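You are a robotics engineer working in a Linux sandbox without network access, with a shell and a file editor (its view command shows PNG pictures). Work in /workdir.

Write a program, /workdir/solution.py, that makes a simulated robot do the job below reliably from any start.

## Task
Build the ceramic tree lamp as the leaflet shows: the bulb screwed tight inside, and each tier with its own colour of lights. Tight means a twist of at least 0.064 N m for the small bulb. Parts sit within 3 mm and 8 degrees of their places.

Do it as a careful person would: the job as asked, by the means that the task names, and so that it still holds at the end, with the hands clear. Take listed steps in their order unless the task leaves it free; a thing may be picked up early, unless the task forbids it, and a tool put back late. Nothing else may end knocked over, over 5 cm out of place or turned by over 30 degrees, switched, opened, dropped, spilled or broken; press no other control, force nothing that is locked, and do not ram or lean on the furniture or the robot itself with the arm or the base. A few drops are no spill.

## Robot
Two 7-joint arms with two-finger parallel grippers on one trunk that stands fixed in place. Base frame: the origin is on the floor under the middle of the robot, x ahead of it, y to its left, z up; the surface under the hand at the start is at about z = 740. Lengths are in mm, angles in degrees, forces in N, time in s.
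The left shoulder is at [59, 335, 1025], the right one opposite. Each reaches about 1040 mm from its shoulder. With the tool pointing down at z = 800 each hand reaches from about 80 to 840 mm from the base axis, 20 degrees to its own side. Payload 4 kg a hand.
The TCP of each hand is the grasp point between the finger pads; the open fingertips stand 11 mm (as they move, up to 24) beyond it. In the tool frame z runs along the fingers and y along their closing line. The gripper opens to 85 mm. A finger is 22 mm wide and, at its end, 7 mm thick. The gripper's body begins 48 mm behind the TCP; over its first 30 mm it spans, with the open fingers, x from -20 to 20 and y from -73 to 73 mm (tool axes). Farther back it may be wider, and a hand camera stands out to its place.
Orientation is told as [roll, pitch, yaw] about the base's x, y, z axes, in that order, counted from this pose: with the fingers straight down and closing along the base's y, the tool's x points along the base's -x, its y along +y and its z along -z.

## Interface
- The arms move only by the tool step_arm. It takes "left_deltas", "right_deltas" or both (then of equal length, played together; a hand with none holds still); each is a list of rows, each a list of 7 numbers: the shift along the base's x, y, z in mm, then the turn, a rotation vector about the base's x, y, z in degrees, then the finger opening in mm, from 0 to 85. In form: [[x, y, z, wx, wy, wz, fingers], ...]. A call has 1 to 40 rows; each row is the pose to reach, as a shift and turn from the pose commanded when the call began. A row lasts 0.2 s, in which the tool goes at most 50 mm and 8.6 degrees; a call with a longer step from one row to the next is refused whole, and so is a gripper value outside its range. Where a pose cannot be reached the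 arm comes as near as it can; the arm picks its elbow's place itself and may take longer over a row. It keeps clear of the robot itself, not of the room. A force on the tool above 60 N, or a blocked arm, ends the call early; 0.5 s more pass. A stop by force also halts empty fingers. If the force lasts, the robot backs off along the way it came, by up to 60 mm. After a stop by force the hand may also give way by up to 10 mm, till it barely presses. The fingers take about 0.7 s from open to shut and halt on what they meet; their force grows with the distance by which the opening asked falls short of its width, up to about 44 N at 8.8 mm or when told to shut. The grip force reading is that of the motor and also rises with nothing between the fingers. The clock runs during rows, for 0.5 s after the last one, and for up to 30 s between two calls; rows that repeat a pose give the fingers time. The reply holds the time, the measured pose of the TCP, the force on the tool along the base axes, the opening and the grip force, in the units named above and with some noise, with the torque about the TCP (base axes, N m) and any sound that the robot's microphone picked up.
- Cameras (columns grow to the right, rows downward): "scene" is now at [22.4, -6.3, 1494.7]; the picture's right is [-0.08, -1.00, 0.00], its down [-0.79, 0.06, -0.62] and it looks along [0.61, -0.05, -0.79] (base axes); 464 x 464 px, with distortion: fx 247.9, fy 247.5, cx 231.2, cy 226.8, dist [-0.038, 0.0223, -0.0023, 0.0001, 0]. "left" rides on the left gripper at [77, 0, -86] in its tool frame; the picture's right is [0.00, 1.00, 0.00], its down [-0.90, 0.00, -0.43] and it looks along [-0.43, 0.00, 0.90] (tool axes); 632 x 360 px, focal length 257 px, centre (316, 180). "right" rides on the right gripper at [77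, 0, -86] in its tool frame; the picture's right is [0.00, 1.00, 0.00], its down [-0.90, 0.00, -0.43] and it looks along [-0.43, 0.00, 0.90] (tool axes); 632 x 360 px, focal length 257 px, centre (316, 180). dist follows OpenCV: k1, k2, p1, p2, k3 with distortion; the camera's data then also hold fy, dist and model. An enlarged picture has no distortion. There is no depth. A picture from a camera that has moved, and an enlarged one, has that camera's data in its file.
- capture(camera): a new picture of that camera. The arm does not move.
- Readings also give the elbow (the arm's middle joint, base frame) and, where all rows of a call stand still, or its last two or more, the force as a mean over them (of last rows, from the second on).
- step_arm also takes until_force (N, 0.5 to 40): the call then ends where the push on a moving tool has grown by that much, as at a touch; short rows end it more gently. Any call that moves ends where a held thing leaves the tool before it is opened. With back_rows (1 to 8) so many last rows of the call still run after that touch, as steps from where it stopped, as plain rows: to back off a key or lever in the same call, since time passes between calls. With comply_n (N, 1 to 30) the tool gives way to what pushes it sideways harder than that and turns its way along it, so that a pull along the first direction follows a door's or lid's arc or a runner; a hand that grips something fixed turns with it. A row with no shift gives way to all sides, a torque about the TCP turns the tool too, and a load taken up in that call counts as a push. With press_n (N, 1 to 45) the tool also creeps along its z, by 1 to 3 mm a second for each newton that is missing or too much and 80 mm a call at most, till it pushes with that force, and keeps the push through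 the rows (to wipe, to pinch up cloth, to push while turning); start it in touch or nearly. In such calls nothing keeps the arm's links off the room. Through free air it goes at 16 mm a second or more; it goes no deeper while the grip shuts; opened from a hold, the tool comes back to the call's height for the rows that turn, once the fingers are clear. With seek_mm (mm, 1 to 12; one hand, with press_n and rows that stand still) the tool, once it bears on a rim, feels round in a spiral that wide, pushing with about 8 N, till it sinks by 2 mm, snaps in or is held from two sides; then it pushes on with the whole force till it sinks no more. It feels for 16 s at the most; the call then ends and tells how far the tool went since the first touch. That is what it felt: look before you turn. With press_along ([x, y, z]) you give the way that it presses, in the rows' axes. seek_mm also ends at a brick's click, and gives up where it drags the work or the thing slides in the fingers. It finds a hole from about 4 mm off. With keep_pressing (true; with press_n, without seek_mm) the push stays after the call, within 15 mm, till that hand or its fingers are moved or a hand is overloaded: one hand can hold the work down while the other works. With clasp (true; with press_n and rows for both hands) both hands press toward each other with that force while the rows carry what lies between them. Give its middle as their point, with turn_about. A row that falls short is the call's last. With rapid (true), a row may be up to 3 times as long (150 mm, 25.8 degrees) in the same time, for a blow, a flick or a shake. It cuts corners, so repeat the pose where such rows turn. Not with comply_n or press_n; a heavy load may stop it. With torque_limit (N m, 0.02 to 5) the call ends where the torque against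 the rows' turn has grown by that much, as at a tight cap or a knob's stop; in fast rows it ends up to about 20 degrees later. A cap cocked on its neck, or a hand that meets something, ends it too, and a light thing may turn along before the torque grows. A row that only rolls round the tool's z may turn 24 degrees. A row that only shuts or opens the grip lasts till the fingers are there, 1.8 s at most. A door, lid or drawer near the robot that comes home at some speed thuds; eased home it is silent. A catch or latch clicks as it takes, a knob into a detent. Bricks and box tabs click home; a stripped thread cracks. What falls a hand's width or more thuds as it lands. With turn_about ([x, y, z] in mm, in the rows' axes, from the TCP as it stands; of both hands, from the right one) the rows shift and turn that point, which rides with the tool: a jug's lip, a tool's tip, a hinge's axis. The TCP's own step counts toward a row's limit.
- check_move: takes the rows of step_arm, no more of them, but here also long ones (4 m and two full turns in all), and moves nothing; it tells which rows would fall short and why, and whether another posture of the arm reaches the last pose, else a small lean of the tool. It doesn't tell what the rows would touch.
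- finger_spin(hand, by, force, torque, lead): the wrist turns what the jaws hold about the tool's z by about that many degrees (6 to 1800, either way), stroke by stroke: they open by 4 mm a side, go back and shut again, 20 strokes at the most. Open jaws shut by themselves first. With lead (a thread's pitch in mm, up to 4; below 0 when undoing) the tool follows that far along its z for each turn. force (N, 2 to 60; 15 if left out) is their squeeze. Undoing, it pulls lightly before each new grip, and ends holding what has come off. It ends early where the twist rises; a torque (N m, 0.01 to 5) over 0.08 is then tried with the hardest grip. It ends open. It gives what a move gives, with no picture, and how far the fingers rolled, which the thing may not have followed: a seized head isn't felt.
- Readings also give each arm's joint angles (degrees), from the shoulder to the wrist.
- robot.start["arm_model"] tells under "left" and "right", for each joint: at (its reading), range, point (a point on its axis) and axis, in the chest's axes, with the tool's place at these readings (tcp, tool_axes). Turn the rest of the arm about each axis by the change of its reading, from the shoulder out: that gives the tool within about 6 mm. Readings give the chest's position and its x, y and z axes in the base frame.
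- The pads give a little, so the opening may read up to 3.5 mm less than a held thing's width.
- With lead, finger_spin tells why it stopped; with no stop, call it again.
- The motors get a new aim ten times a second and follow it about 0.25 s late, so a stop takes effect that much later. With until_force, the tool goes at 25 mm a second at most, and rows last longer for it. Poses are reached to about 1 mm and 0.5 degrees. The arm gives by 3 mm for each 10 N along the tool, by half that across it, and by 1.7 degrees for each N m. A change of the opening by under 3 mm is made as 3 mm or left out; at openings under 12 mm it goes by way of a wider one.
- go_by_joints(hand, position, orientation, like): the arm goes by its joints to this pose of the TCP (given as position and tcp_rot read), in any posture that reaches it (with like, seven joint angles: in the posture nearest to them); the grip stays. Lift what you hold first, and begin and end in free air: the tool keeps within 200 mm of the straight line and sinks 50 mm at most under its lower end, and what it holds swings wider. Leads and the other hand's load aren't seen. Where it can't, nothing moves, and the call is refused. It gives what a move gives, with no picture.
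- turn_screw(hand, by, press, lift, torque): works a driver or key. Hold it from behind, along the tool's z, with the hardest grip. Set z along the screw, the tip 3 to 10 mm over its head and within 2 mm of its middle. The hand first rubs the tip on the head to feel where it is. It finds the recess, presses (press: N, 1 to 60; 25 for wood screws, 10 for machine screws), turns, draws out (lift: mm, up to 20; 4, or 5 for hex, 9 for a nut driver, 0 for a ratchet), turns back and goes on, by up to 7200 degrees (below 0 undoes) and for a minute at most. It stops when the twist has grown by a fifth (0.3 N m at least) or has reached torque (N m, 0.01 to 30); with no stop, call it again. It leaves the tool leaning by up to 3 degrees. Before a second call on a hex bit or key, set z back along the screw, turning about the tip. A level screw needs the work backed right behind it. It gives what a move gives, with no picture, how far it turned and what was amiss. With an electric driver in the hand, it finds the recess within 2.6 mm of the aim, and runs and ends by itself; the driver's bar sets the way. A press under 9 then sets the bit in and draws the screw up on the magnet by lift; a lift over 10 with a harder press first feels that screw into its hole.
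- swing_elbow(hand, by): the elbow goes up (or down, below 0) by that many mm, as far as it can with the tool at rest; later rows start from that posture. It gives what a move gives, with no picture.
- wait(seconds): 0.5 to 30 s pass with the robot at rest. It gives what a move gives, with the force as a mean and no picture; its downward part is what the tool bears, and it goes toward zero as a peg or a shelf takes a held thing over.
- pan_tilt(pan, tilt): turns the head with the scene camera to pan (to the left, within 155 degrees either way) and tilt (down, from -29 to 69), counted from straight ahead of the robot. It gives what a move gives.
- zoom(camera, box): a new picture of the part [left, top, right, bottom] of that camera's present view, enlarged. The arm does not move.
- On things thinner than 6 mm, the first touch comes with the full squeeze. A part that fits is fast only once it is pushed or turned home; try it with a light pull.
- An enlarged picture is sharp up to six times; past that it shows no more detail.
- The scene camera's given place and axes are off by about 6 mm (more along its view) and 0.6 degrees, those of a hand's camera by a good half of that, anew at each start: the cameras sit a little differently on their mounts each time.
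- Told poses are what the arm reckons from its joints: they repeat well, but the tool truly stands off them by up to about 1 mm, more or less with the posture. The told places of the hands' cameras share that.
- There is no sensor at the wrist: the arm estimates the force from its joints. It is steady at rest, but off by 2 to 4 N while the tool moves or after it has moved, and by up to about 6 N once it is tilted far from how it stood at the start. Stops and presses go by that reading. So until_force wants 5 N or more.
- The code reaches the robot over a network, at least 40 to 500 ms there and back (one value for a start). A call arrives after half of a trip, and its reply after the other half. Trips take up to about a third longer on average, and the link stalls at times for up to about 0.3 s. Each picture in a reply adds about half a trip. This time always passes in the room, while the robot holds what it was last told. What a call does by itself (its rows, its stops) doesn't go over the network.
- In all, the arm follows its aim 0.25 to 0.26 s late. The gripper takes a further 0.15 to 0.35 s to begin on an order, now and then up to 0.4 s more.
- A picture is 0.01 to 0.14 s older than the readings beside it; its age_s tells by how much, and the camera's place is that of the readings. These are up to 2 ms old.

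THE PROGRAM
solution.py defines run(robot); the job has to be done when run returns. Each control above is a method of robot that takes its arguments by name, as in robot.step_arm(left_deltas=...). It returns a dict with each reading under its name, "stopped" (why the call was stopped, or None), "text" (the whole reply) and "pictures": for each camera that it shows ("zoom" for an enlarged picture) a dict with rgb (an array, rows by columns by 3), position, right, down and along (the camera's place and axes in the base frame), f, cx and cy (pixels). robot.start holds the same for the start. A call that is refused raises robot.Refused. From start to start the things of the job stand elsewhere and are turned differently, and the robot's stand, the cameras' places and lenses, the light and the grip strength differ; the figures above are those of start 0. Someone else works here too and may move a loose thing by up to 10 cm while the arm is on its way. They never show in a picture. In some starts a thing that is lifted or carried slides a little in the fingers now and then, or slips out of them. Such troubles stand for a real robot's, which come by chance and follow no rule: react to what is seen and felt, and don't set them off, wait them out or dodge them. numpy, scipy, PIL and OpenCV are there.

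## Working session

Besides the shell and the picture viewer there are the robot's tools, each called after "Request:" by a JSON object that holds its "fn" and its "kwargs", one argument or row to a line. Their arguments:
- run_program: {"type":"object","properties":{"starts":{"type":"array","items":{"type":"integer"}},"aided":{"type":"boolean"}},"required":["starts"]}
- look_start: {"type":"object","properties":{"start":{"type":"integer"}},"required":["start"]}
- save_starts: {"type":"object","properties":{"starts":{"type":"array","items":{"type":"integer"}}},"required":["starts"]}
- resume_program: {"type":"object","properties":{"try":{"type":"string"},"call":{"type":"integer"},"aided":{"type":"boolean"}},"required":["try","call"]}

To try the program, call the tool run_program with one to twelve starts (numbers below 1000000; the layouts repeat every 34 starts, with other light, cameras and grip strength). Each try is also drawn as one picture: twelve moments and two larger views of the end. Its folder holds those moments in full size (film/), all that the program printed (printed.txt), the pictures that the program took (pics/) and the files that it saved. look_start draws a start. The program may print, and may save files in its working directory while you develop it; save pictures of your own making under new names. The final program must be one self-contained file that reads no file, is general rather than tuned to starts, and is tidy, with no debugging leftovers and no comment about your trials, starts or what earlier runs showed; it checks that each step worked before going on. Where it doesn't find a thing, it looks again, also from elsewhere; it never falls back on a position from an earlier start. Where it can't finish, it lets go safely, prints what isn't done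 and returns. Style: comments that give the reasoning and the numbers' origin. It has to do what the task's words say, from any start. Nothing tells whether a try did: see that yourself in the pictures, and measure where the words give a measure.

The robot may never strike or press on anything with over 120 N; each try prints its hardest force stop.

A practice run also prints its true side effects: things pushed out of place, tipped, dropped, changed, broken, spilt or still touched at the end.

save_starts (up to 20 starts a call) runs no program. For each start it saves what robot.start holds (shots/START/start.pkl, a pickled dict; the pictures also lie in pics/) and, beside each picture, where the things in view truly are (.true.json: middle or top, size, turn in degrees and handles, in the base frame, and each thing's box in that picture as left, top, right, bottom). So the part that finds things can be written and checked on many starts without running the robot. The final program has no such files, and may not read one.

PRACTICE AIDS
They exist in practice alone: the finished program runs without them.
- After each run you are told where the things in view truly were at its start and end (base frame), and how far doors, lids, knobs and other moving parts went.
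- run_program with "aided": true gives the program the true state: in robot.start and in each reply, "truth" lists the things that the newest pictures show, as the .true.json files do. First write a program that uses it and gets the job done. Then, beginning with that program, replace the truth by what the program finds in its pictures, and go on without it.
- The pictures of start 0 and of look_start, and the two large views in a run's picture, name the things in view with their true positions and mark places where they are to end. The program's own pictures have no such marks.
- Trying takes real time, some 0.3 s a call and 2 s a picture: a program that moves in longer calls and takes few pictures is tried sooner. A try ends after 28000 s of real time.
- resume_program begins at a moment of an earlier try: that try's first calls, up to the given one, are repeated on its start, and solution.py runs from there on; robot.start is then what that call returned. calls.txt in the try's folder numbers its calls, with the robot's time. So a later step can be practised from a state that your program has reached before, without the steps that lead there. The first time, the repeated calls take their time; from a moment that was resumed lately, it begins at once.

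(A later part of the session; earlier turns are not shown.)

```bash
cd /workdir; cat dev/src/g_bench.py dev/src/j_put.py
```

```text
# ---------------------------------------------------------------- the bench: what is where

HEAD_HEIGHT = 1495.0                # of the scene camera, from the task
COLOURS = ('green', 'white', *LIGHTS)


class Bench:
    """The robot at its table, and what it knows of the things there."""

    def __init__(self, robot):
        self.link = Link(robot)
        self.arms = [Arm(self.link, side) for side in ('left', 'right')]
        self.busy = None                    # the arm that is out over the table
        self.head_fix, self.head_white = Frame(), white_of(robot.start['pictures']['scene']['rgb'])
        self.centre = None                  # rough middle of the parts
        self.tray = self.leaflet = self.wood = None
        self.colours = None                 # of the lights, for each tier from the bottom up
        self.table = None                   # the sides of the area that is surely table
        self.backdrop = np.zeros((0, 3))    # points of the leaflet and of what stands behind it
        self.hazard = np.zeros((0, 3))      # points round the lamp while a lost tier may be leaning on it
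        self.loose, self.tree = [], []

    def obstacles(self, *without):
        skins = [thing.skin for thing in (self.tray, *self.loose, *self.tree) if thing not in without]
        return np.vstack([self.backdrop, self.hazard, *skins])

    # ---- moving

    def parking(self, arm):
        """Beside the table and out of the head's sight."""
        way = bearing(self.centre) + 50 * arm.sign
        return tool_pose(arm.shoulder + 310 * heading(way) - 15 * UP, way, -20)

    def park(self):
        arm, self.busy = self.busy, None
        if arm:
            try:
                arm.follow(route(arm, self.parking(arm), self.obstacles()))
            except Trouble:
                self.busy = arm
                raise
            arm.straighten()

    def travel(self, arm, goal):
        """Only one arm is over the table at a time, so they never meet."""
        if self.busy is not arm:
            self.park()
            self.busy = arm
        arm.follow(route(arm, goal, self.obstacles()))
        arm.raise_elbow()

    # ---- the head's view

    def overview(self):
        """One large picture of the table, put together from nine enlarged ones, 330 wide each."""
        self.park()
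        whole = View(self.link.call('capture', camera='scene')['pictures']['scene'])
        middle, side = whole.project(self.centre + 50 * UP), int(330 * whole.scale(self.centre))
        tiles = []
        for offset in itertools.product((0, -1, 1), repeat=2):
            corner = np.round(middle + (np.array(offset) - 0.5) * side).astype(int)
            box = [int(v) for v in (*(corner - 2), *(corner + side + 2))]
            tiles.append(self.link.call('zoom', camera='scene', box=box)['pictures']['zoom'])
        first, width = tiles[0], len(tiles[0]['rgb'])
        margin = int(0.9 * width)
        blank = np.zeros((width + 2 * margin, width + 2 * margin, 3), np.uint8)
        large = View(dict(first, rgb=blank, cx=first['cx'] + margin, cy=first['cy'] + margin),
                     self.head_fix, self.head_white)
        for tile in map(View, tiles[::-1]):
            ratio = large.f / tile.f
            cv2.warpAffine(tile.rgb, np.c_[ratio * np.eye(2), large.middle - ratio * tile.middle],
                           tuple(large.size), large.rgb, borderMode=cv2.BORDER_TRANSPARENT)
        return large

    def head_look(self, points):
        """A picture by the head, enlarged to these points."""
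        self.park()
        uv = View(self.link.call('capture', camera='scene')['pictures']['scene'], self.head_fix).project(points)
        box = [int(v) for v in (*(uv.min(0) - 8), *(uv.max(0) + 8))]
        return View(self.link.call('zoom', camera='scene', box=box)['pictures']['zoom'], self.head_fix, self.head_white)

    def clear_the_view(self):
        """Finds the table by the green parts, and takes the arms out of the way."""
        picture = self.link.robot.start['pictures']['scene']
        for pan in (0, -50, 50, None):
            view = View(picture, white=self.head_white)
            r, g, b = view.channels
            green = view.at_height(np.argwhere((g > 1.45 * r) & (g > 1.15 * b) & (g > 25))[:, ::-1], TABLE + 25)
            green = green[np.hypot(*green[:, :2].T) < 1000]     # what is farther is out of reach
            if len(green) > 30:
                break
            if pan is None:
                raise Trouble('no green parts are in sight')
            self.link.call('pan_tilt', pan=pan, tilt=45)
            picture = self.link.call('capture', camera='scene')['pictures']['scene']
        self.centre = green.mean(0)
        for arm in self.arms:
            arm.unwind(TABLE + 340)
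            arm.go(self.parking(arm))
            arm.straighten()

    def take_stock(self, aside):
        """Finds all things, with the head turned to the table or by `aside` past it, and calibrates the cameras."""
        self.link.call('pan_tilt', pan=bearing(self.centre) + aside,
                       tilt=math.degrees(math.atan2(HEAD_HEIGHT - TABLE - 60, norm(self.centre[:2]))))
        self.head_fix = Frame()
        view = self.overview()
        self.take_in(view)
        self.calibrate(min(self.arms, key=lambda arm: abs(norm(arm.shoulder - self.tray.pose.p) - 500)))
        self.calibrate_head(view)
        self.take_in(view)
        feet = np.vstack([self.leaflet[:2], *self.tray.pieces, *(thing.pose.p for thing in self.loose)])
        self.table = ConvexHull(feet[:, :2]).equations

    def take_in(self, view):
        """Takes all things from the head's picture."""
        tray, sheet = find_tray(view, self.centre), find_leaflet(view)
        if tray is None or sheet is None:
            raise Trouble('the tray or the leaflet is not in sight')
        self.tray = Thing('tray', tray)
        self.wood = view.tint(plane_grid(tray, 36, 3)) / view.white      # a colour card for the hands' cameras
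        self.colours = read_colours(view, sheet)
        if self.colours is None:
            raise Trouble('the leaflet cannot be read')
        rear = standing(sheet[:2].mean(0), bearing(sheet[1] - sheet[0]))
        self.leaflet = np.vstack([sheet, sheet[:2] + 300 * rear.R[:, 1]])    # it stands like a tent
        # Jars stand behind the leaflet's line, partly hidden: that whole end of the table is kept clear of.
        self.backdrop = np.vstack([skin_of([np.vstack([sheet, sheet + 10 * rear.R[:, 1]])], 12),
                                   rear(skin_of([block(-380, 380, 50, 200, 0, 130)], 20))])
        self.loose = []
        self.survey(view)

    def calibrate_head(self, view):
        """The head's camera may be 20 off at the table; the tray, as the hand measured it, sets it right."""
        rough = find_tray(view, self.centre)
        holes = [(find_hole(view, standing(rough(hole)), TRAY_HOLE, 5), self.tray.pose(hole)) for hole in TRAY_HOLES]
        seen, true = np.array([pair for pair in holes if pair[0] is not None]).transpose(1, 0, 2)
        uv = view.project(seen)

        def misses(x):
            view.camera = view.told * Frame(x[:3], turned(x[3:]))
            return np.r_[(view.project(true) - uv).ravel() / 0.4, x / (5, 5, 8, 0.6, 0.6, 0.6)]

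        x = least_squares(misses, np.zeros(6)).x
        self.head_fix = Frame(x[:3], turned(x[3:]))
        view.camera = view.told * self.head_fix

    def mask_for(self, view, colour, thing=None):
        """The colour's mask, unknown where the leaflet, other known parts of that
        colour, or parts in front of the thing may be what the picture shows."""
        mask = view.mask(colour)
        if colour == 'green':           # glints and the white sockets belong to the green parts
            closed = cv2.morphologyEx(np.uint8(mask == 1), cv2.MORPH_CLOSE, np.ones((5, 5), np.uint8))
            mask[(filled(closed) > 0) & (mask == 0)] = 1
        view.paint(mask, [self.leaflet], UNKNOWN, wider=0.01 * view.f)
        for other in (*self.loose, *self.tree):
            if other is thing or (other.middle - view.camera.p) @ view.camera.R[:, 2] < 40:
                continue
            alike = other.shape.colour == colour or (colour == 'white' and other.shape.colour == 'green')
            if alike or (thing and norm(other.middle - view.camera.p) < norm(thing.middle - view.camera.p)):
                cover = np.zeros_like(mask)
                view.paint(cover, other.pieces, 1, wider=3 * alike * view.scale(other.middle))
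                mask[(cover > 0) & (alike | (mask == 0))] = UNKNOWN
        return mask

    def is_gone(self, view, thing):
        """Whether the picture plainly shows that the thing is not where it was."""
        outline = np.zeros_like(view.hidden)
        view.paint(outline, thing.pieces, 1)
        if not outline.any() or view.shows(thing.skin).mean() < 0.6:
            return False
        seen = self.mask_for(view, thing.shape.colour, thing)[outline > 0]
        return np.mean(seen == 0) > 0.7

    def strangers(self, view, colour, kinds):
        """The parts that explain those patches of a colour which no known part does, the best fits first."""
        mask, found = self.mask_for(view, colour), []
        for blob in blobs(np.uint8(mask == 1), 20):
            middle = view.at_height(blob.mean(0), TABLE + 20)
            area = len(blob) / view.scale(middle) ** 2
            x, y, _ = self.tray.pose.inverse()(middle)
            if {'green': 700, 'white': 350}.get(colour, 70) < area < 25000 and abs(x) < 450 and -200 < y < 380:
                fitting = [kind for kind in kinds if SHAPES[kind].colour == colour
                           and 0.3 < area / (SHAPES[kind].radius * SHAPES[kind].height) < 7]
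                alone = np.where(mask == UNKNOWN, mask, 0)
                alone[blob[:, 1], blob[:, 0]] = 1
                thing, overlap = identify(view, alone, blob.mean(0), fitting, self.tray.pose)
                if overlap > 0.55 and view.shows(thing.skin).mean() > 0.7:
                    found.append((overlap, thing))
        return [thing for _, thing in sorted(found, key=lambda fit: -fit[0])]

    def discover(self, view):
        """Adds the missing parts that a picture shows."""
        for colour in COLOURS:
            for thing in self.strangers(view, colour, [kind for kind in STOCK if self.missing(kind)]):
                inside = (thing.kind in TIERS and self.tree         # no tier can stand level within the base's rim
                          and norm(thing.pose.p - self.tree[0].pose.p) < 45 + thing.shape.radius)
                if self.missing(thing.kind) and not inside:
                    if thing.shape.holes is not None or thing.kind in ('base', 'bulb'):
                        thing.pose = fit_exactly(view, thing, 15) or thing.pose
                    self.loose.append(thing)
        if not any(map(self.missing, TIERS)):
            self.hazard = np.zeros((0, 3))

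    def survey(self, view):
        """Lists the loose parts anew.  Those that don't show stay as they were, unless their place is plainly
        empty.  So do those that have fallen, which from this one side may look as if they stood."""
        known = self.loose
        self.loose = [thing for thing in known if thing.aslant or thing.pose.p[2] > TRAY_TOP + 14
                      or thing.lying and not self.is_gone(view, thing)]
        self.discover(view)
        for thing in known:
            found = any(other.kind == thing.kind and norm(other.middle - thing.middle) < 20 for other in self.loose)
            if self.missing(thing.kind) and not found and not self.is_gone(view, thing):
                self.loose.append(thing)
        rec('over', None, view, self, self.loose + self.tree, len(self.loose))  #D

    def missing(self, kind):
        """How many parts of this kind are not accounted for."""
        loads = [arm.load for arm in self.arms if arm.load]
        return STOCK[kind] - sum(thing.kind == kind for thing in (*self.loose, *self.tree, *loads))

    # ---- the hands' cameras

    def calibration_poses(self, arm):
        """Seven poses from which the hand sees the tray, as unlike as can be.  The first shows the most of it."""
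        def holes_seen(pose):
            seen = arm.camera(pose).inverse()(holes)
            return np.all(np.abs(seen[:, :2] / seen[:, 2:] + (0, 0.2)) < (1.05, 0.38), axis=1).sum()

        holes, points, out = self.tray.pose(TRAY_HOLES), self.obstacles(), arm.outward(self.tray.pose.p)
        poses = [arm.pose_to_see(self.tray.pose((x, 0, 0)), distance, out + turn, lean) for distance in (200, 150, 250)
                 for lean in (15, 0, 35, -20) for turn in range(-120, 121, 30) for x in (0, -60, 60)]
        poses = [pose for pose in poses if holes_seen(pose) >= 7 and is_free(arm, pose, points, 25, slack=5)]
        chosen = sorted(poses, key=holes_seen, reverse=True)[:1]
        while 0 < len(chosen) < 7:
            chosen.append(max(poses, key=lambda pose: min(
                norm(pose.R - other.R) + norm(pose.R[:, 2] - other.R[:, 2]) + norm(pose.p - other.p) / 200 for other in chosen)))
        return chosen[:1] + sorted(chosen[1:], key=lambda pose: wrap(attitude(pose)[0] - out))

    def calibrate(self, arm):
        """Finds where the hand's camera truly sits and how the arm sags, by looking at the tray's holes from several sides."""
        rough, white, sightings = self.tray.pose, None, []
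        for pose in self.calibration_poses(arm):
            try:
                self.travel(arm, pose)
            except NoWay:
                continue
            arm.rest()
            view = arm.look(rough(TRAY_HOLES * 1.2))
            seen, holes = find_pattern(view, rough, 170, TRAY_HOLE, TRAY_HOLES,
                                       lambda trial: 1 - norm(trial.p - rough.p) / 20 - norm(trial.R - rough.R) * 5)
            if len(holes) >= 4 and norm(seen.p - rough.p) < 40:
                sightings += [(view, number, view.project(hole)) for number, hole in holes.items()]
                if white is None:
                    rough, white = seen, view.tint(plane_grid(seen, 36, 3)) / self.wood
        if len({view for view, _, _ in sightings}) < 3:
            raise Trouble(f'the {arm.side} camera could not be calibrated')

        def misses(x):
            fix, tray = Frame(x[:3], turned(x[3:6])), standing(rough.p + x[6:9], rough.yaw + x[9])
            for view, _, _ in sightings:
                view.camera = view.told * fix
            off = [(view.project(tray(TRAY_HOLES[k])) - uv) / view.scale(tray.p) for view, k, uv in sightings]
            return np.r_[np.ravel(off) / 0.5, x[:6] / (3, 3, 5, 0.4, 0.4, 0.4), (tray.p[2] - TRAY_TOP) / 0.7]

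        x = least_squares(misses, np.zeros(10), loss='soft_l1').x
        sag = (rough.p[2] + x[8] - TRAY_TOP) * UP       # where the tray seems high, the arm is lower than it reckons
        self.tray.pose = standing(rough.p + x[6:9] - sag, rough.yaw + x[9])
        arm.fix, arm.white = Frame(x[:3], turned(x[3:6])), white
        arm.sag, arm.aim = arm.sag + sag, arm.aim.shifted(-sag)
        print('calibration', arm.side, x.round(2), (self.tray.pose.p + sag).round(2), len(sightings), np.std(misses(x)[:-7]) * 0.5)  #D



# ---------------------------------------------------------------- setting parts down

class Setter(Taker):
    def choose_goal(self, arm, seat):
        """The seat's pose that suits the grip best."""
        points, hand = self.obstacles(), arm.load.pose.inverse()
        costs = [placing_cost(arm, arm.load.kind, goal * hand, arm.opening, goal, seat, points, leeway=1)
                 + self.fee(arm, goal * hand) + abs(wrap((goal * hand).yaw - arm.aim.yaw)) / 300 for goal in seat.poses]
        if min(costs, default=math.inf) == math.inf:
            raise NoWay(f'the {arm.load} does not reach its place in this grip')
        return seat.poses[np.argmin(costs)]

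    def aim(self, arm, seat):
        """Brings the load over the seat and measures both there.  Returns the load's goal."""
        def hover():
            return (goal * arm.load.pose.inverse()).shifted(seat.rise * UP)

        goal = self.choose_goal(arm, seat)
        say('put', arm.load, goal.p, np.array(attitude(hover())))  #D
        self.failures.append((arm, goal * arm.load.pose.inverse()))
        self.travel(arm, hover())
        self.failures.pop()
        if seat.mouth is None:
            self.check_load(arm, carried=True)
        else:
            height, bore = seat.mouth
            mouth = standing(goal.p + height * UP)
            around = mouth(circle(2 * bore.radius + 8))
            view = self.check_load(arm, carried=True, also=[around])
            view.paint(view.hidden, arm.held.pieces, 1)
            found = find_hole(view, mouth, bore, 6)
            rec('mouth', arm, view, self, [], None if found is None else found - mouth.p)  #D
            if found is None:               # the load or a finger may hide it
                found = self.peep(arm, mouth, bore, around)
                self.travel(arm, hover())
                self.check_load(arm, carried=True)
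            shift, sight = found - mouth.p, mouth.p - view.camera.p
            if angle_between(sight, -UP) > 65:          # so flat a view tells only how far the mouth is to the side
                across = heading(bearing(sight) + 90)
                shift = shift @ across * across
            goal = goal.shifted(shift)
        arm.follow(arm.line(hover(), 4))
        return goal

    def peep(self, arm, mouth, bore, around):
        """Looks for the mouth from a little aside.  If no such view can be had, the last measurement stands."""
        poses = list(itertools.islice(peeps(arm, mouth(circle(1.3 * bore.radius, count=8)), self.obstacles()), 0, 5, 4))
        for pose in poses:
            self.travel(arm, pose)
            arm.rest()
            view = arm.look(around)
            found = find_hole(view, mouth, bore, 8)
            rec('mouth2', arm, view, self, [], None if found is None else found - mouth.p)  #D
            if found is not None:
                return found
        if poses:
            raise Trouble(f'the hole for the {arm.load} is not where it was')
        return mouth.p

    def feel_home(self, arm, goal):
        """Lowers the load till it bears.  Where it stops short, it is tried again a little to each side.
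        The tip is held by its round cap and may have turned in the fingers, so it is tried turned as well."""
        near, far = circle(1.7, count=6)[[0, 3, 1, 4, 2, 5]], circle(3.4, count=10)
        turns = (5, -5, 10, -10) if arm.load.kind == 'tip' else ()
        start = 14.0
        for trial in [goal, *(goal * standing((0, 0, 0), turn) for turn in turns), *map(goal.shifted, [*near, *far])]:
            spot = trial * arm.load.pose.inverse()
            arm.follow(arm.line(spot.shifted(start * UP), 5))
            arm.step(arm.line(spot.shifted(-10 * UP), 1.0), until_force=6)
            high = arm.pose.p[2] - spot.p[2]
            say('  feel', trial.p - goal.p, wrap(trial.yaw - goal.yaw), high, arm.read('ft_force'), arm.opening)  #D
            arm.check_grip()
            if high < -8:
                raise Trouble(f'nothing bears the {arm.load} in its place')
            if high < 4.5:                  # a miss leaves it 7 or more high
                return
            start = high + 3
            arm.follow([spot.shifted(start * UP)])
        raise Stuck(f'the {arm.load} does not go home')

    def stir_home(self, arm, goal):
        """Sets a light into a tier.  That tips under less force than the arm can feel, so the stem
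        is stirred round just inside the rim, to find the hole, and stops 1 short of its seat."""
        place = goal * arm.load.pose.inverse()
        arm.follow(arm.line(place.shifted((STEM + 4) * UP), 4))
        rim = place.shifted((STEM - 2.5) * UP)
        arm.follow(arm.line(rim, 2) + [rim.shifted(offset) for offset in circle(1.3, count=6)] + [rim])
        arm.step(arm.line(place.shifted(UP), 1.5), until_force=7)
        arm.rest(); rec('deep', arm, arm.look(arm.held.surroundings), self, [arm.held], arm.pose.p - place.p, arm.read('ft_force'))  #D
        if arm.pose.p[2] - place.p[2] > 7:
            raise Stuck(f'the {arm.load} does not go home')

    def let_go(self, arm):
        """Opens the fingers a little.  Returns the part that was held."""
        thing = arm.held
        arm.fingers(min(85.0, arm.opening + RELEASE))
        arm.load = None
        return thing

    def seats_aside(self, thing, lying):
        """Where a part can wait, the roomiest places first: on bare table between the other things,
        or in the tray's free holes if it is to stand on its stem."""
        shape, points = thing.shape, self.obstacles(thing, self.tray)
        on_stem = shape.fallen is not None and not lying
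        if on_stem:
            spots = self.tray.pose(np.vstack([TRAY_HOLES, TRAY_STAR_HOLE]))
            least, apart = shape.radius + 8, 40
        else:
            points = np.vstack([points, self.tray.skin])
            spots = plane_grid(standing(self.tray.pose((0, 120, TABLE - TRAY_TOP))), 400, 12).reshape(-1, 3)
            inside = -(spots[:, :2] @ self.table[:, :2].T + self.table[:, 2]).max(1)
            spots = spots[inside > max(15, 0.6 * shape.radius)]
            least, apart = max(shape.radius, shape.height / 2) + 10, 60
        room = KDTree(points[points[:, 2] < TABLE + 80, :2]).query(spots[:, :2])[0]
        far = np.min([np.linalg.norm(spots - arm.shoulder, axis=1) for arm in self.arms], axis=0)
        chosen = []
        for i in np.argsort(0.15 * np.abs(far - 560) - np.minimum(room - least, 55)):
            if room[i] > least and len(chosen) < 6 and all(norm(spots[i] - spot) > apart for spot in chosen):
                chosen.append(spots[i])
        if on_stem:                         # the fingers of a leaning hand meet the tray a little before the part does
            return [Seat(upright_at([spot - STEM * UP], self.tray.pose.yaw), mouth=(STEM, TRAY_HOLE), short=4.0)
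                    for spot in chosen]
        rest = Frame()
        if lying:                           # a round part keeps the side up that is up now
            R = thing.pose.R
            R = about('z', -bearing(R[:, 2])) @ R if abs(thing.pose.tilt - 90) < 20 else shape.fallen
            rest = Frame(-(np.vstack(shape.pieces) @ R[2]).min() * UP - R[:, 2] * shape.height / 2, R)
        return [Seat([frame * rest for frame in upright_at([spot])]) for spot in chosen]

    def set_aside(self, arm, seat):
        goal = self.aim(arm, seat)
        self.feel_home(arm, goal.shifted(seat.short * UP))
        self.loose.append(Thing(self.let_go(arm).kind, goal))
        arm.back_off()

    def put_away(self, arm):
        """Sets the load down wherever that can be done in the present grip."""
        for lying in {'bulb': [True], 'star': [False, True], **dict.fromkeys(LIGHTS, [False, True])}.get(arm.load.kind, [False]):
            for seat in self.seats_aside(arm.held, lying):
                with contextlib.suppress(NoWay):
                    return self.set_aside(arm, seat)
        raise Trouble(f'there is no place to set the {arm.load} down')

    def plan_stopover(self, thing, seat, limit):
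        """Where no one grip suits both the part and its seat, it is set down on the way and taken anew.
        Returns the plan for the first move and its seat, if either move costs less than the limit."""
        points, known, lying = self.obstacles(thing), {}, thing.lying
        firsts = [(plan.cost, aside) for aside in self.seats_aside(thing, lying)
                  if (plan := plan_move(self.arms, self.fee, thing, aside, points, limit))]
        for _, aside in sorted(firsts, key=lambda first: first[0] > min(cost for cost, _ in firsts) + 1):
            costs = []
            for pose in aside.poses[:24 if lying else 24 // thing.shape.sides]:
                onward = plan_move(self.arms, self.fee, Thing(thing.kind, pose), seat, points,
                                   min(limit, min(costs, default=math.inf) + 1.5), known)
                costs.append(onward.cost if onward else math.inf)
            good = [pose for pose, cost in zip(aside.poses, itertools.cycle(costs)) if cost < min(costs) + 1.5]
            aside = aside._replace(poses=good)
            plan = plan_move(self.arms, self.fee, thing, aside, points, limit) if good else None
            if plan:
                return plan, aside
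        return None

    def pull_out(self, thing):
        """Lays a fallen light that is too close to something for a proper grip in the open.  Tells whether that could be done."""
        for aside in self.seats_aside(thing, lying=True):
            if norm(aside.poses[0].p - thing.pose.p) > 50:
                plan = plan_move(self.arms, self.fee, thing, aside, self.obstacles(thing), holds=pinches)
                if plan:
                    say('pull out')  #D
                    self.take(plan)
                    self.set_aside(plan.arm, aside)
                    return True
        return False

    def make_room(self, things):
        """Sets the nearest neighbour of these parts that can be moved farther from them.  Tells whether there was one."""
        def gap(other, place):
            return cdist([place[:2]], np.vstack([thing.skin[:, :2] for thing in things])).min() - other.shape.radius

        others = [other for other in self.loose if other not in things and other.kind != 'base' and gap(other, other.middle) < 60]
        for other in sorted(others, key=lambda other: gap(other, other.middle)):
            for aside in self.seats_aside(other, other.lying):
                if gap(other, aside.poses[0].p) > gap(other, other.middle) + 15:
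                    plan = plan_move(self.arms, self.fee, other, aside, self.obstacles(other))
                    if plan:
                        say('make room', other, aside.poses[0].p, gap(other, aside.poses[0].p))  #D
                        self.take(plan)
                        self.set_aside(plan.arm, aside)
                        return True
        return False

    def bring(self, kind, seat, lying):
        """Takes one of the standing or lying parts of this kind in a grip that suits the seat.  Returns the arm."""
        for _ in range(4):
            things = [thing for thing in self.loose if thing.kind == kind and thing.lying == lying]
            best = None
            for thing in sorted(things, key=lambda thing: norm(thing.middle - seat.poses[0].p)):
                best = plan_move(self.arms, self.fee, thing, seat, self.obstacles(thing),
                                 best.cost if best else math.inf) or best
            # Turning a part upright costs about 7 at best.  A stopover has to be plainly better.
            limit = best.cost - 2.5 if best else math.inf
            ways = (self.plan_stopover(thing, seat, limit) for thing in things if limit > 4 + 5 * lying)
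            stopover = next(filter(None, ways), None)
            if stopover:
                say('stopover; direct', best and best.cost)  #D
                self.take(stopover[0])
                self.set_aside(stopover[0].arm, stopover[1])
            elif best:
                self.take(best)
                return best.arm
            elif not (things and (lying and kind in LIGHTS and any(map(self.pull_out, things)) or self.make_room(things))):
                break
        raise Trouble(f'no hand can bring the {Thing(kind, None)} to its place')

    def fetch(self, kind, seat):
        """Takes a part of this kind for the seat.  Returns the arm.  Fallen lights and a
        fallen star are first stood up in the tray, where there is room for a leaning hand."""
        things = self.at_hand(kind)
        if kind != 'bulb' and all(thing.lying for thing in things):
            holes = self.seats_aside(things[0], lying=False)
            holes = holes[0]._replace(poses=[pose for hole in holes[:3] for pose in hole.poses])
            self.set_aside(self.bring(kind, holes, lying=True), holes)
        return self.bring(kind, seat, lying=kind == 'bulb')
```

```bash
cd /workdir; cat dev/src/h_plan.py dev/src/i_hands.py
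```

```text
# ---------------------------------------------------------------- choosing grips and views

Plan = collections.namedtuple('Plan', 'cost arm thing grasp width spread')
# Where a part is to go: any of the poses, coming straight down by `rise`.  A part with a stem or a thread
# enters a dark hole, the mouth: (its height above the seated part's foot, its bore).  It may be let go `short` of the seat.
Seat = collections.namedtuple('Seat', 'poses rise mouth short', defaults=(26.0, None, 0.0))
LEANS = (0, 4, -4, 8, -8, 16, -16, 24, -24, 32, -32, 40, 48, 56)
# The fingers come down this much wider than the part, each with its cost; the last only on what has fallen already.
SPREADS = ((16.0, 0), (8.0, 1.5), (5.0, 4))
RELEASE = 9.0                       # they let go by opening this much


def upright_at(places, yaw=0.0, sides=24):
    return [standing(place, yaw + 360 * side / sides) for place in places for side in range(sides)]


def grasps(thing, lean):
    """The hand's poses that hold the part with this lean, each with the width held and a cost for being
    shallower or less sure than the best.  Where room or reach is short, the hand can roll round a lying
    light or bulb, and take the bulb at either end of its glass, by its thread, or from end to end.
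    A lying star can only be taken by its two side points."""
    pose, shape = thing.pose, thing.shape
    if thing.lying:
        along = bearing(pose.R[:, 2])
        holds = {'star': [(40.4, 40.0, 0)],
                 'bulb': [(shape.grip, shape.width, 0), (26, shape.width, 3), (49, shape.width, 4), (5, 12.6, 4)]}
        ways = [(tool_pose(pose(height * UP), along + turn, lean, roll), width, cost + abs(roll) / 6)
                for roll in ((0,) if thing.kind == 'star' else (0, -15, 15)) for turn in (0, 180)
                for height, width, cost in holds.get(thing.kind, [(shape.grip, shape.width, 0)])]
        if thing.kind == 'bulb':
            ways += [(tool_pose(thing.middle + aside * heading(along + 90), along + turn, lean), shape.height, 3 + abs(aside) / 3)
                     for turn in (90, 270) for aside in (0, -5, 5)]
    else:
        ways = [(pose * tool_pose(shape.grip * UP, 360 * side / shape.sides, lean), shape.width, 0)
                for side in range(shape.sides)]
    for (hand, width, cost), depth in itertools.product(ways, shape.depths):
        yield hand.shifted(hand.R[:, 2] * (depth - fingertips(width))), width, cost + (shape.depths[0] - depth) / 3


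def pinches(thing, lean):
    """Like grasps, for a lying light and at any angle to it: the closing pads turn it, or take it by its ends.
    A corner of each pad comes down to 2.5 over the ground, in line with the light's thick part."""
    point, along = thing.pose(17 * UP), bearing(thing.pose.R[:, 2])
    for skew in range(0, 360, 15):
        R = tool_pose(point, along + skew, lean).R
        low, high = np.sort((thing.skin - point) @ R[:, 1])[[0, -1]]
        corner = np.array([-8 * np.sign(lean) * (abs(lean) > 10), -(low + high) / 2, fingertips(high - low + 8)])
        yield Frame(point - 4.1 * UP - R @ corner, R), high - low, abs(wrap(skew, 180)) / 45


def lift(thing, grasp):
    """The first move with a part.  A fallen light may lie under a tier's edge, so it is drawn out the way the fingers came."""
    return 30 * (-grasp.R[:, 2] if thing.kind in LIGHTS and thing.lying else UP)


def strain(arm, poses, opening, points, leeway=0.0):
    """0 where the arm has ample reach and room in all these poses, more where either gets short, and
    infinite past the limits.  Those are drawn tight for plans, and have some leeway for what is found there."""
    slack = min(arm.slack(pose) for pose in poses)
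    if slack < -2 - 2 * leeway:
        return math.inf
    gap = math.inf
    for pose in poses:
        gap = min(gap, clearance(pose, opening, points, 6), forearm_gap(arm, pose, points) - 15)
        if gap < 0.7 - 0.6 * leeway:
            return math.inf
    return max(0, 12 - slack) / 6 + (6 - gap) / 2 + 4 * (slack < 1) + 4 * (gap < 1.5)


def in_sight(eye, targets, points):
    """Whether none of the points lies on the lines of sight to the targets, but for their last 12."""
    for target in np.atleast_2d(targets):
        way = unit(eye - target)
        along = points @ way - target @ way
        between = (along > 12) & (along < norm(eye - target))
        if (np.linalg.norm(points[between] - target - along[between, None] * way, axis=1) < 5).any():
            return False
    return True


def placing_cost(arm, kind, place, width, goal, seat, points, leeway=0.0):
    """The cost of setting a part down at the goal with the hand at `place`."""
    _, lean, roll = attitude(place)
    if abs(roll) > 20 or abs(lean) > 85:
        return math.inf
    end = place.shifted(seat.short * UP)
    poses = [end, place.shifted(seat.rise * UP), end.shifted(-STANDOFF * place.R[:, 2])]
    cost = strain(arm, poses, width + RELEASE, points, leeway) + abs(lean) / 16
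    if cost < math.inf and kind in LIGHTS:
        cost += 2 * (not in_sight(arm.camera(poses[1]).p, goal.p + STEM * UP, points))
        cost += arm.slack(poses[1].shifted(35 * UP)) < 0                # it can't come in over the tree
    return cost + 2 * (kind in ('star', *LIGHTS) and 12 < lean < 50)     # the part would hide its own stem


def plan_move(arms, fee, thing, seat, points, limit=math.inf, known=None, holds=grasps):
    """The cheapest way under the limit, or None, for one hand to take the part and set it into the
    seat.  fee(arm, pose) is an added cost at either end; `known` keeps the costs of placing between calls."""
    best, around = Plan(limit, *[None] * 5), np.vstack([points, thing.skin])
    known = {} if known is None else known
    for lean, arm in itertools.product(LEANS, arms):
        for grasp, width, cost in holds(thing, lean):
            cost += fee(arm, grasp) + abs(lean) / 16 + abs(wrap(attitude(grasp)[0] - arm.outward(grasp.p))) / 300
            if cost >= best.cost:
                continue
            back = -STANDOFF * grasp.R[:, 2]
            poses = [grasp, grasp.shifted(back / 2), grasp.shifted(back), grasp.shifted(lift(thing, grasp))]
            tight, spread = math.inf, None
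            for wider, risk in SPREADS[:2 + thing.lying]:
                if risk < tight and (total := risk + strain(arm, poses, width + wider, points)) < tight:
                    tight, spread = total, wider
            cost += tight
            if cost >= best.cost or clearance(grasp, width + 5, around, 1) < 1:
                continue
            hand = thing.pose.inverse() * grasp
            for goal in seat.poses:
                place = goal * hand
                key = (arm.side, *np.round(place.p), *np.round(place.R[:, 0], 1))
                if key not in known:
                    known[key] = fee(arm, place) + placing_cost(arm, thing.kind, place, width, goal, seat, points)
                if cost + known[key] < best.cost:
                    best = Plan(cost + known[key], arm, thing, grasp, width, spread)
    return best if best.arm else None


def vantages(arm, targets, points, distance):
    """Poses from which the hand's camera sees the targets from above, the best first."""
    middle = np.mean(targets, axis=0)
    turn = attitude(arm.aim)[0]
    options = []
    for swing, lean, far, high in itertools.product(range(-150, 180, 30), (8, 22, 36), (1, 1.3, 1.7), (0.3, 0.55)):
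        R = tool_pose(middle, turn + swing, lean).R
        pose = Frame(middle - R @ CAMERA(far * distance * unit(np.array([0, -high, 1.0]))), R)
        steep = angle_between(arm.camera(pose).p - middle, UP)
        options.append((abs(swing) / 90 + 4 * far + max(0, steep - 15) / 8 + norm(pose.p - arm.aim.p) / 300, pose))
    for _, pose in sorted(options, key=lambda option: option[0]):
        if is_free(arm, pose, points, 16):
            camera = arm.camera(pose)
            seen = camera.inverse()(targets)
            if np.all(np.abs(seen[:, :2] / seen[:, 2:]) < (1.15, 0.66)) and in_sight(camera.p, targets, points):
                yield pose


def peeps(arm, targets, points):
    """Poses near the present one, and turned alike, from which the camera sees the targets past the load."""
    axes = about('z', attitude(arm.aim)[0])
    fingers = skin_of(box_corners(hand_boxes(round(arm.opening))[:8]), 4)
    screen = np.vstack([arm.load.pose(arm.load.shape.skin), fingers])
    for shift in sorted(itertools.product((0, -20, 20, -40, 40), (0, -35, 35, -55, 55), (0, 20, 40)), key=norm)[1:]:
        pose = arm.aim.shifted(axes @ shift)
        seen = arm.camera(pose).inverse()(targets)
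        if (np.all(np.abs(seen[:, :2] / seen[:, 2:]) < (1.1, 0.62)) and is_free(arm, pose, points, 12, -4)
                and in_sight(arm.camera(pose).p, targets, np.vstack([points, pose(screen)]))):
            yield pose

# ---------------------------------------------------------------- taking parts

class Taker(Bench):
    def __init__(self, robot):
        super().__init__(robot)
        self.failures = []                  # (arm, pose) where taking or placing has failed in the present step

    def fee(self, arm, pose):
        """Changing arms and calibrating a camera take time; what failed is likely to fail again."""
        alike = sum(arm is other and norm(pose.p - failed.p) < 15 and norm(pose.R - failed.R) < 0.7
                    for other, failed in self.failures)
        return 0.35 * (arm is not self.busy) + 0.75 * (arm.white is None) + 2 * alike

    def nearest_arm(self, place):
        return max(self.arms, key=lambda arm: arm.slack(tool_pose(place, arm.outward(place))) + 15 * (arm is self.busy))

    def look_at(self, arm, targets, frame=None, distance=170.0, skip=0):
        """Goes where the targets are in view and takes a picture that shows the points `frame`."""
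        if arm.white is None:
            self.calibrate(arm)
        for pose in itertools.islice(vantages(arm, targets, self.obstacles(), distance), 3 * skip, 3 * skip + 4):
            try:
                self.travel(arm, pose)
            except NoWay:
                continue
            arm.rest()
            return arm.look(targets if frame is None else frame)
        raise NoWay(f'the {arm.side} hand finds no place to look from')

    def refit(self, view, thing):
        """Corrects a loose part's pose by a picture.  Tells whether the part was seen well enough."""
        if thing.aslant:
            thing.pose, count = fit_by_holes([view], thing, np.eye(3), np.array([3.0, 3, 3, 4, 4, 4]))
            self.last_refit = count  #D
            return count >= min(2, len(thing.shape.holes))
        mask = self.mask_for(view, thing.shape.colour, thing)
        fitted, overlap = fit_on_level(view, mask, thing)
        if 0.2 < overlap < 0.75 and thing.kind in ('star', *LIGHTS):        # it may have fallen, or lie otherwise
            other, better = identify(view, mask, view.project(fitted.middle), [thing.kind], self.tray.pose)
            if other.lying and better > max(0.78, overlap + 0.1) and view.shows(other.skin).all():
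                fitted, overlap = other, better
        seen = overlap > 0.55 and view.shows(fitted.middle)
        exact = fit_exactly(view, fitted if seen else thing, 10)
        self.last_refit = (overlap, exact is not None)  #D
        pose = exact or (fitted.pose if seen and thing.kind in ('star', *LIGHTS) else None)
        thing.pose = pose or thing.pose
        return pose is not None

    def measure(self, arm, thing):
        """Looks at the part's neighbours, then closely at the part.  Any of them may have been moved."""
        arm.rest()
        view = arm.look()
        for other in self.loose:
            if other.kind in LIGHTS and norm(other.middle - thing.middle) < 120:
                self.refit(view, other)
        rec('wide', arm, view, self, self.loose)  #D
        if not self.failures[:-1] and any(norm(other.middle - thing.middle) < 70 + other.shape.radius
                                          for colour in ('green', *LIGHTS) for other in self.strangers(view, colour, STOCK)):
            raise Trouble(f'something has been moved near the {thing}')
        view = arm.look(thing.surroundings)
        before = thing.pose  #D
        if not self.refit(view, thing):
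            rec('unseen', arm, view, self, [thing], self.last_refit)  #D
            self.loose.remove(thing)
            raise Trouble(f'the {thing} is not where it was')
        if not thing.lying and abs(thing.pose.p[2] + STEM - TRAY_TOP) < 1:
            thing.pose = on_the_rim(view, thing) or thing.pose
        rec('close', arm, view, self, [thing], self.last_refit, thing.pose.p - before.p, wrap(thing.pose.yaw - before.yaw))  #D

    def find_tier(self, arm, lost):
        """Looks down from several sides for a tier that has slipped out.  Returns its pose, or None."""
        top, views = lost.pose((lost.shape.height + 15) * UP), []
        for pose in vantages(arm, top + circle(50, count=4), self.obstacles(), 170):
            if all(angle_between(arm.camera(pose).p - top, view.camera.p - top) > 16 for view in views):
                with contextlib.suppress(NoWay):
                    self.travel(arm, pose)
                    arm.rest()
                    views.append(arm.look(lost.pose.p + circle(lost.shape.radius + 60)))
                    whites, greens = ([self.mask_for(view, colour) for view in views] for colour in ('shaded white', 'green'))
                    found = fit_tier_in_space(views, whites, greens, lost.kind, lost.pose.p)
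                    rec('space', arm, views[-1], self, [Thing(lost.kind, found)] if found else [], lost.pose.p, found and (found.p, found.tilt))  #D
                    if found or len(views) == 6:
                        return found
        return None

    def at_hand(self, kind):
        """The loose parts of a kind.  If none is known, a hand looks from above
        where the head can't see: first behind the lamp, then all round."""
        middle = self.tree[0].pose.p if self.tree else self.centre
        for far, way in itertools.product((140, 280), (0, 60, -60, 120, -120, 180)):
            spot = middle + far * heading(bearing(middle) + way)
            on_table = np.all(self.table[:, :2] @ spot[:2] + self.table[:, 2] < 40)
            if on_table and all(thing.kind != kind for thing in self.loose):
                with contextlib.suppress(NoWay):
                    view = self.look_at(self.nearest_arm(spot + 100 * UP), [spot], spot + circle(160), distance=250)
                    self.discover(view)
                    rec('search', self.busy, view, self, self.loose, len(self.loose))  #D
        things = [thing for thing in self.loose if thing.kind == kind]
        if not things:
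            raise Trouble(f'no {Thing(kind, None)} is in sight')
        return things

    def take(self, plan):
        """Goes to the part, measures it, takes it and lifts it."""
        arm, thing = plan.arm, plan.thing
        hand = thing.pose.inverse() * plan.grasp
        say('take', thing, arm.side, plan.cost, np.array(attitude(plan.grasp)), plan.grasp.p, plan.width, plan.spread)  #D
        if arm.white is None:
            self.calibrate(arm)
        self.failures.append((arm, plan.grasp))
        arm.grip = min(85.0, plan.width + plan.spread)
        self.travel(arm, plan.grasp.shifted(-STANDOFF * plan.grasp.R[:, 2]))
        self.measure(arm, thing)
        grasp = thing.pose * hand
        back = -grasp.R[:, 2]
        if norm(grasp.p - plan.grasp.p) > 12 or norm(grasp.R - plan.grasp.R) > 0.3 or strain(
                arm, [grasp, grasp.shifted(20 * back)], arm.grip, self.obstacles(thing), leeway=1) == math.inf:
            raise NoWay(f'the grip on the {thing} has to be chosen anew')
        arm.follow(arm.line(grasp.shifted(0.8 * STANDOFF * back), 10))
        if arm.step(arm.line(grasp.shifted(8 * back), 5) + [grasp.shifted(k * back) for k in (5, 2.5, 0)], until_force=10):
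            say(txt(self))  #D
            arm.back_off()
            raise Trouble(f'the fingers met something on their way to the {thing}')
        arm.fingers(0.0)
        pinched = thing.kind in LIGHTS and thing.lying
        if not (thing.shape.width if pinched else plan.width) - 4 < arm.opening < plan.width + 4:
            say(txt(self))  #D
            arm.fingers(min(85.0, plan.width + plan.spread))
            arm.back_off()
            raise Trouble(f'the fingers did not close on the {thing}')
        self.failures.pop()
        self.loose.remove(thing)
        if thing.kind == 'star' and not thing.lying:            # the pads turn its faces to lie on them
            thing.pose = standing(thing.pose.p, arm.pose.yaw)
        if pinched and arm.opening < thing.shape.width + 4:
            skew = wrap(attitude(arm.pose)[0] - bearing(thing.pose.R[:, 2]), 180)
            thing.pose = nudged(thing, np.eye(3), np.array([0, 0, 0, 0, 0, skew]))
        arm.load = Thing(thing.kind, arm.pose.inverse() * thing.pose)
        self.check_load(arm, carried=False)
        arm.follow(arm.line(arm.aim.shifted(lift(thing, grasp)), 8))

    def check_load(self, arm, carried, also=()):
        """Measures how the part sits in the fingers, in a picture that also shows the points given.
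        One picture can't tell a shift ahead from a slide downward: a part that still stands on
        the table can only be off ahead, and one that has been carried may have slid, before or after it was turned."""
        arm.rest()
        arm.check_grip()
        held, axes = arm.held, about('z', attitude(arm.pose)[0])
        view = arm.look(np.vstack([held.surroundings, *also]))
        if not carried:
            arm.lift_axes = arm.pose.R.T @ axes
        if held.shape.holes is not None:
            spread = (0.3, 0.3, 1.5, 0.3, 2, 0.5) if carried else (1.5, 2, 0.1, 0.3, 0.5, 2)
            pose, fit = fit_by_holes([view], held, axes, np.array(spread))
        else:
            shifts = [(0, 0), (-1.2, 1.2), (-14, 1.5)] if carried else [(-9, 9), (-2.1, 2.1), (0, 0)]
            ahead = 12 * carried
            aside = ahead * (held.kind in LIGHTS)       # a light tapers, so it can also lean towards a pad
            ranges, lifted = shifts + [(-aside, aside), (-ahead, ahead), (0, 0)], arm.pose.R @ arm.lift_axes
            ways = [axes, lifted] if angle_between(lifted[:, 2], UP) > 20 else [axes]
            pose, fit = max((fit_by_edges(view, held, way, ranges) for way in ways), key=lambda fitted: fitted[1])
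        rec('hover' if carried else 'gripped', arm, view, self, [Thing(held.kind, pose)], fit, axes.T @ (pose.p - held.pose.p), axes.T @ Rotation.from_matrix(pose.R @ held.pose.R.T).as_rotvec(degrees=True), arm.opening)  #D
        if fit > 0.45:
            arm.load.pose = arm.pose.inverse() * pose
        return view
```

```bash
cd /workdir; ls runs | tail -14; d=$(ls -d runs/047*466* | head -1); echo $d; ls $d; grep -n "" $d/calls.txt | sed -n '1,3p'; wc -l $d/calls.txt; ls $d/pics | grep png | sed -n '1,400p' | tr '\n' ' ' | cut -c1-200; cat dev/pv.py
```

```text
045_start456
046_start456
047_start457
047_start458
047_start459
047_start460
047_start461
047_start462
047_start463
047_start464
047_start465
047_start466
047_start467
047_start490
runs/047_start466
calls.txt
film
film.png
pics
printed.txt
solution.py
1:1 1.2 s step_arm
2:2 5.4 s step_arm
3:3 7.2 s step_arm
862 runs/047_start466/calls.txt
000_left.png 000_right.png 000_scene.png 013_scene.png 014_zoom.png 015_zoom.png 016_zoom.png 017_zoom.png 018_zoom.png 019_zoom.png 020_zoom.png 021_zoom.png 022_zoom.png 027_zoom.png 031_zoom.png 03
from v import *
import os
def files(run): return {int(os.path.basename(f).split('_')[0]):f for f in glob.glob(f'/workdir/runs/{run}/pics/*.png')}
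def sheet(run,ns,cols=4,w=450):
    F=files(run); ims=[]
    for n in ns:
        v=load(F[n]); im=cv2.resize(v.rgb,(w,int(w*.57)),interpolation=cv2.INTER_AREA); cv2.putText(im,str(n),(4,18),0,.6,(255,0,255),2); ims.append(im)
    show(ims,cols)
def listing(run):
    F=files(run); return ' '.join(f'{n}{"S" if "scene" in F[n] else "h" if json.load(open(F[n][:-4]+".json"))["position"][2]>1400 else ""}' for n in sorted(F))
if __name__=='__main__':
    if len(sys.argv)==2: print(listing(sys.argv[1]))
    else: sheet(sys.argv[1],list(map(int,sys.argv[2:])))
```

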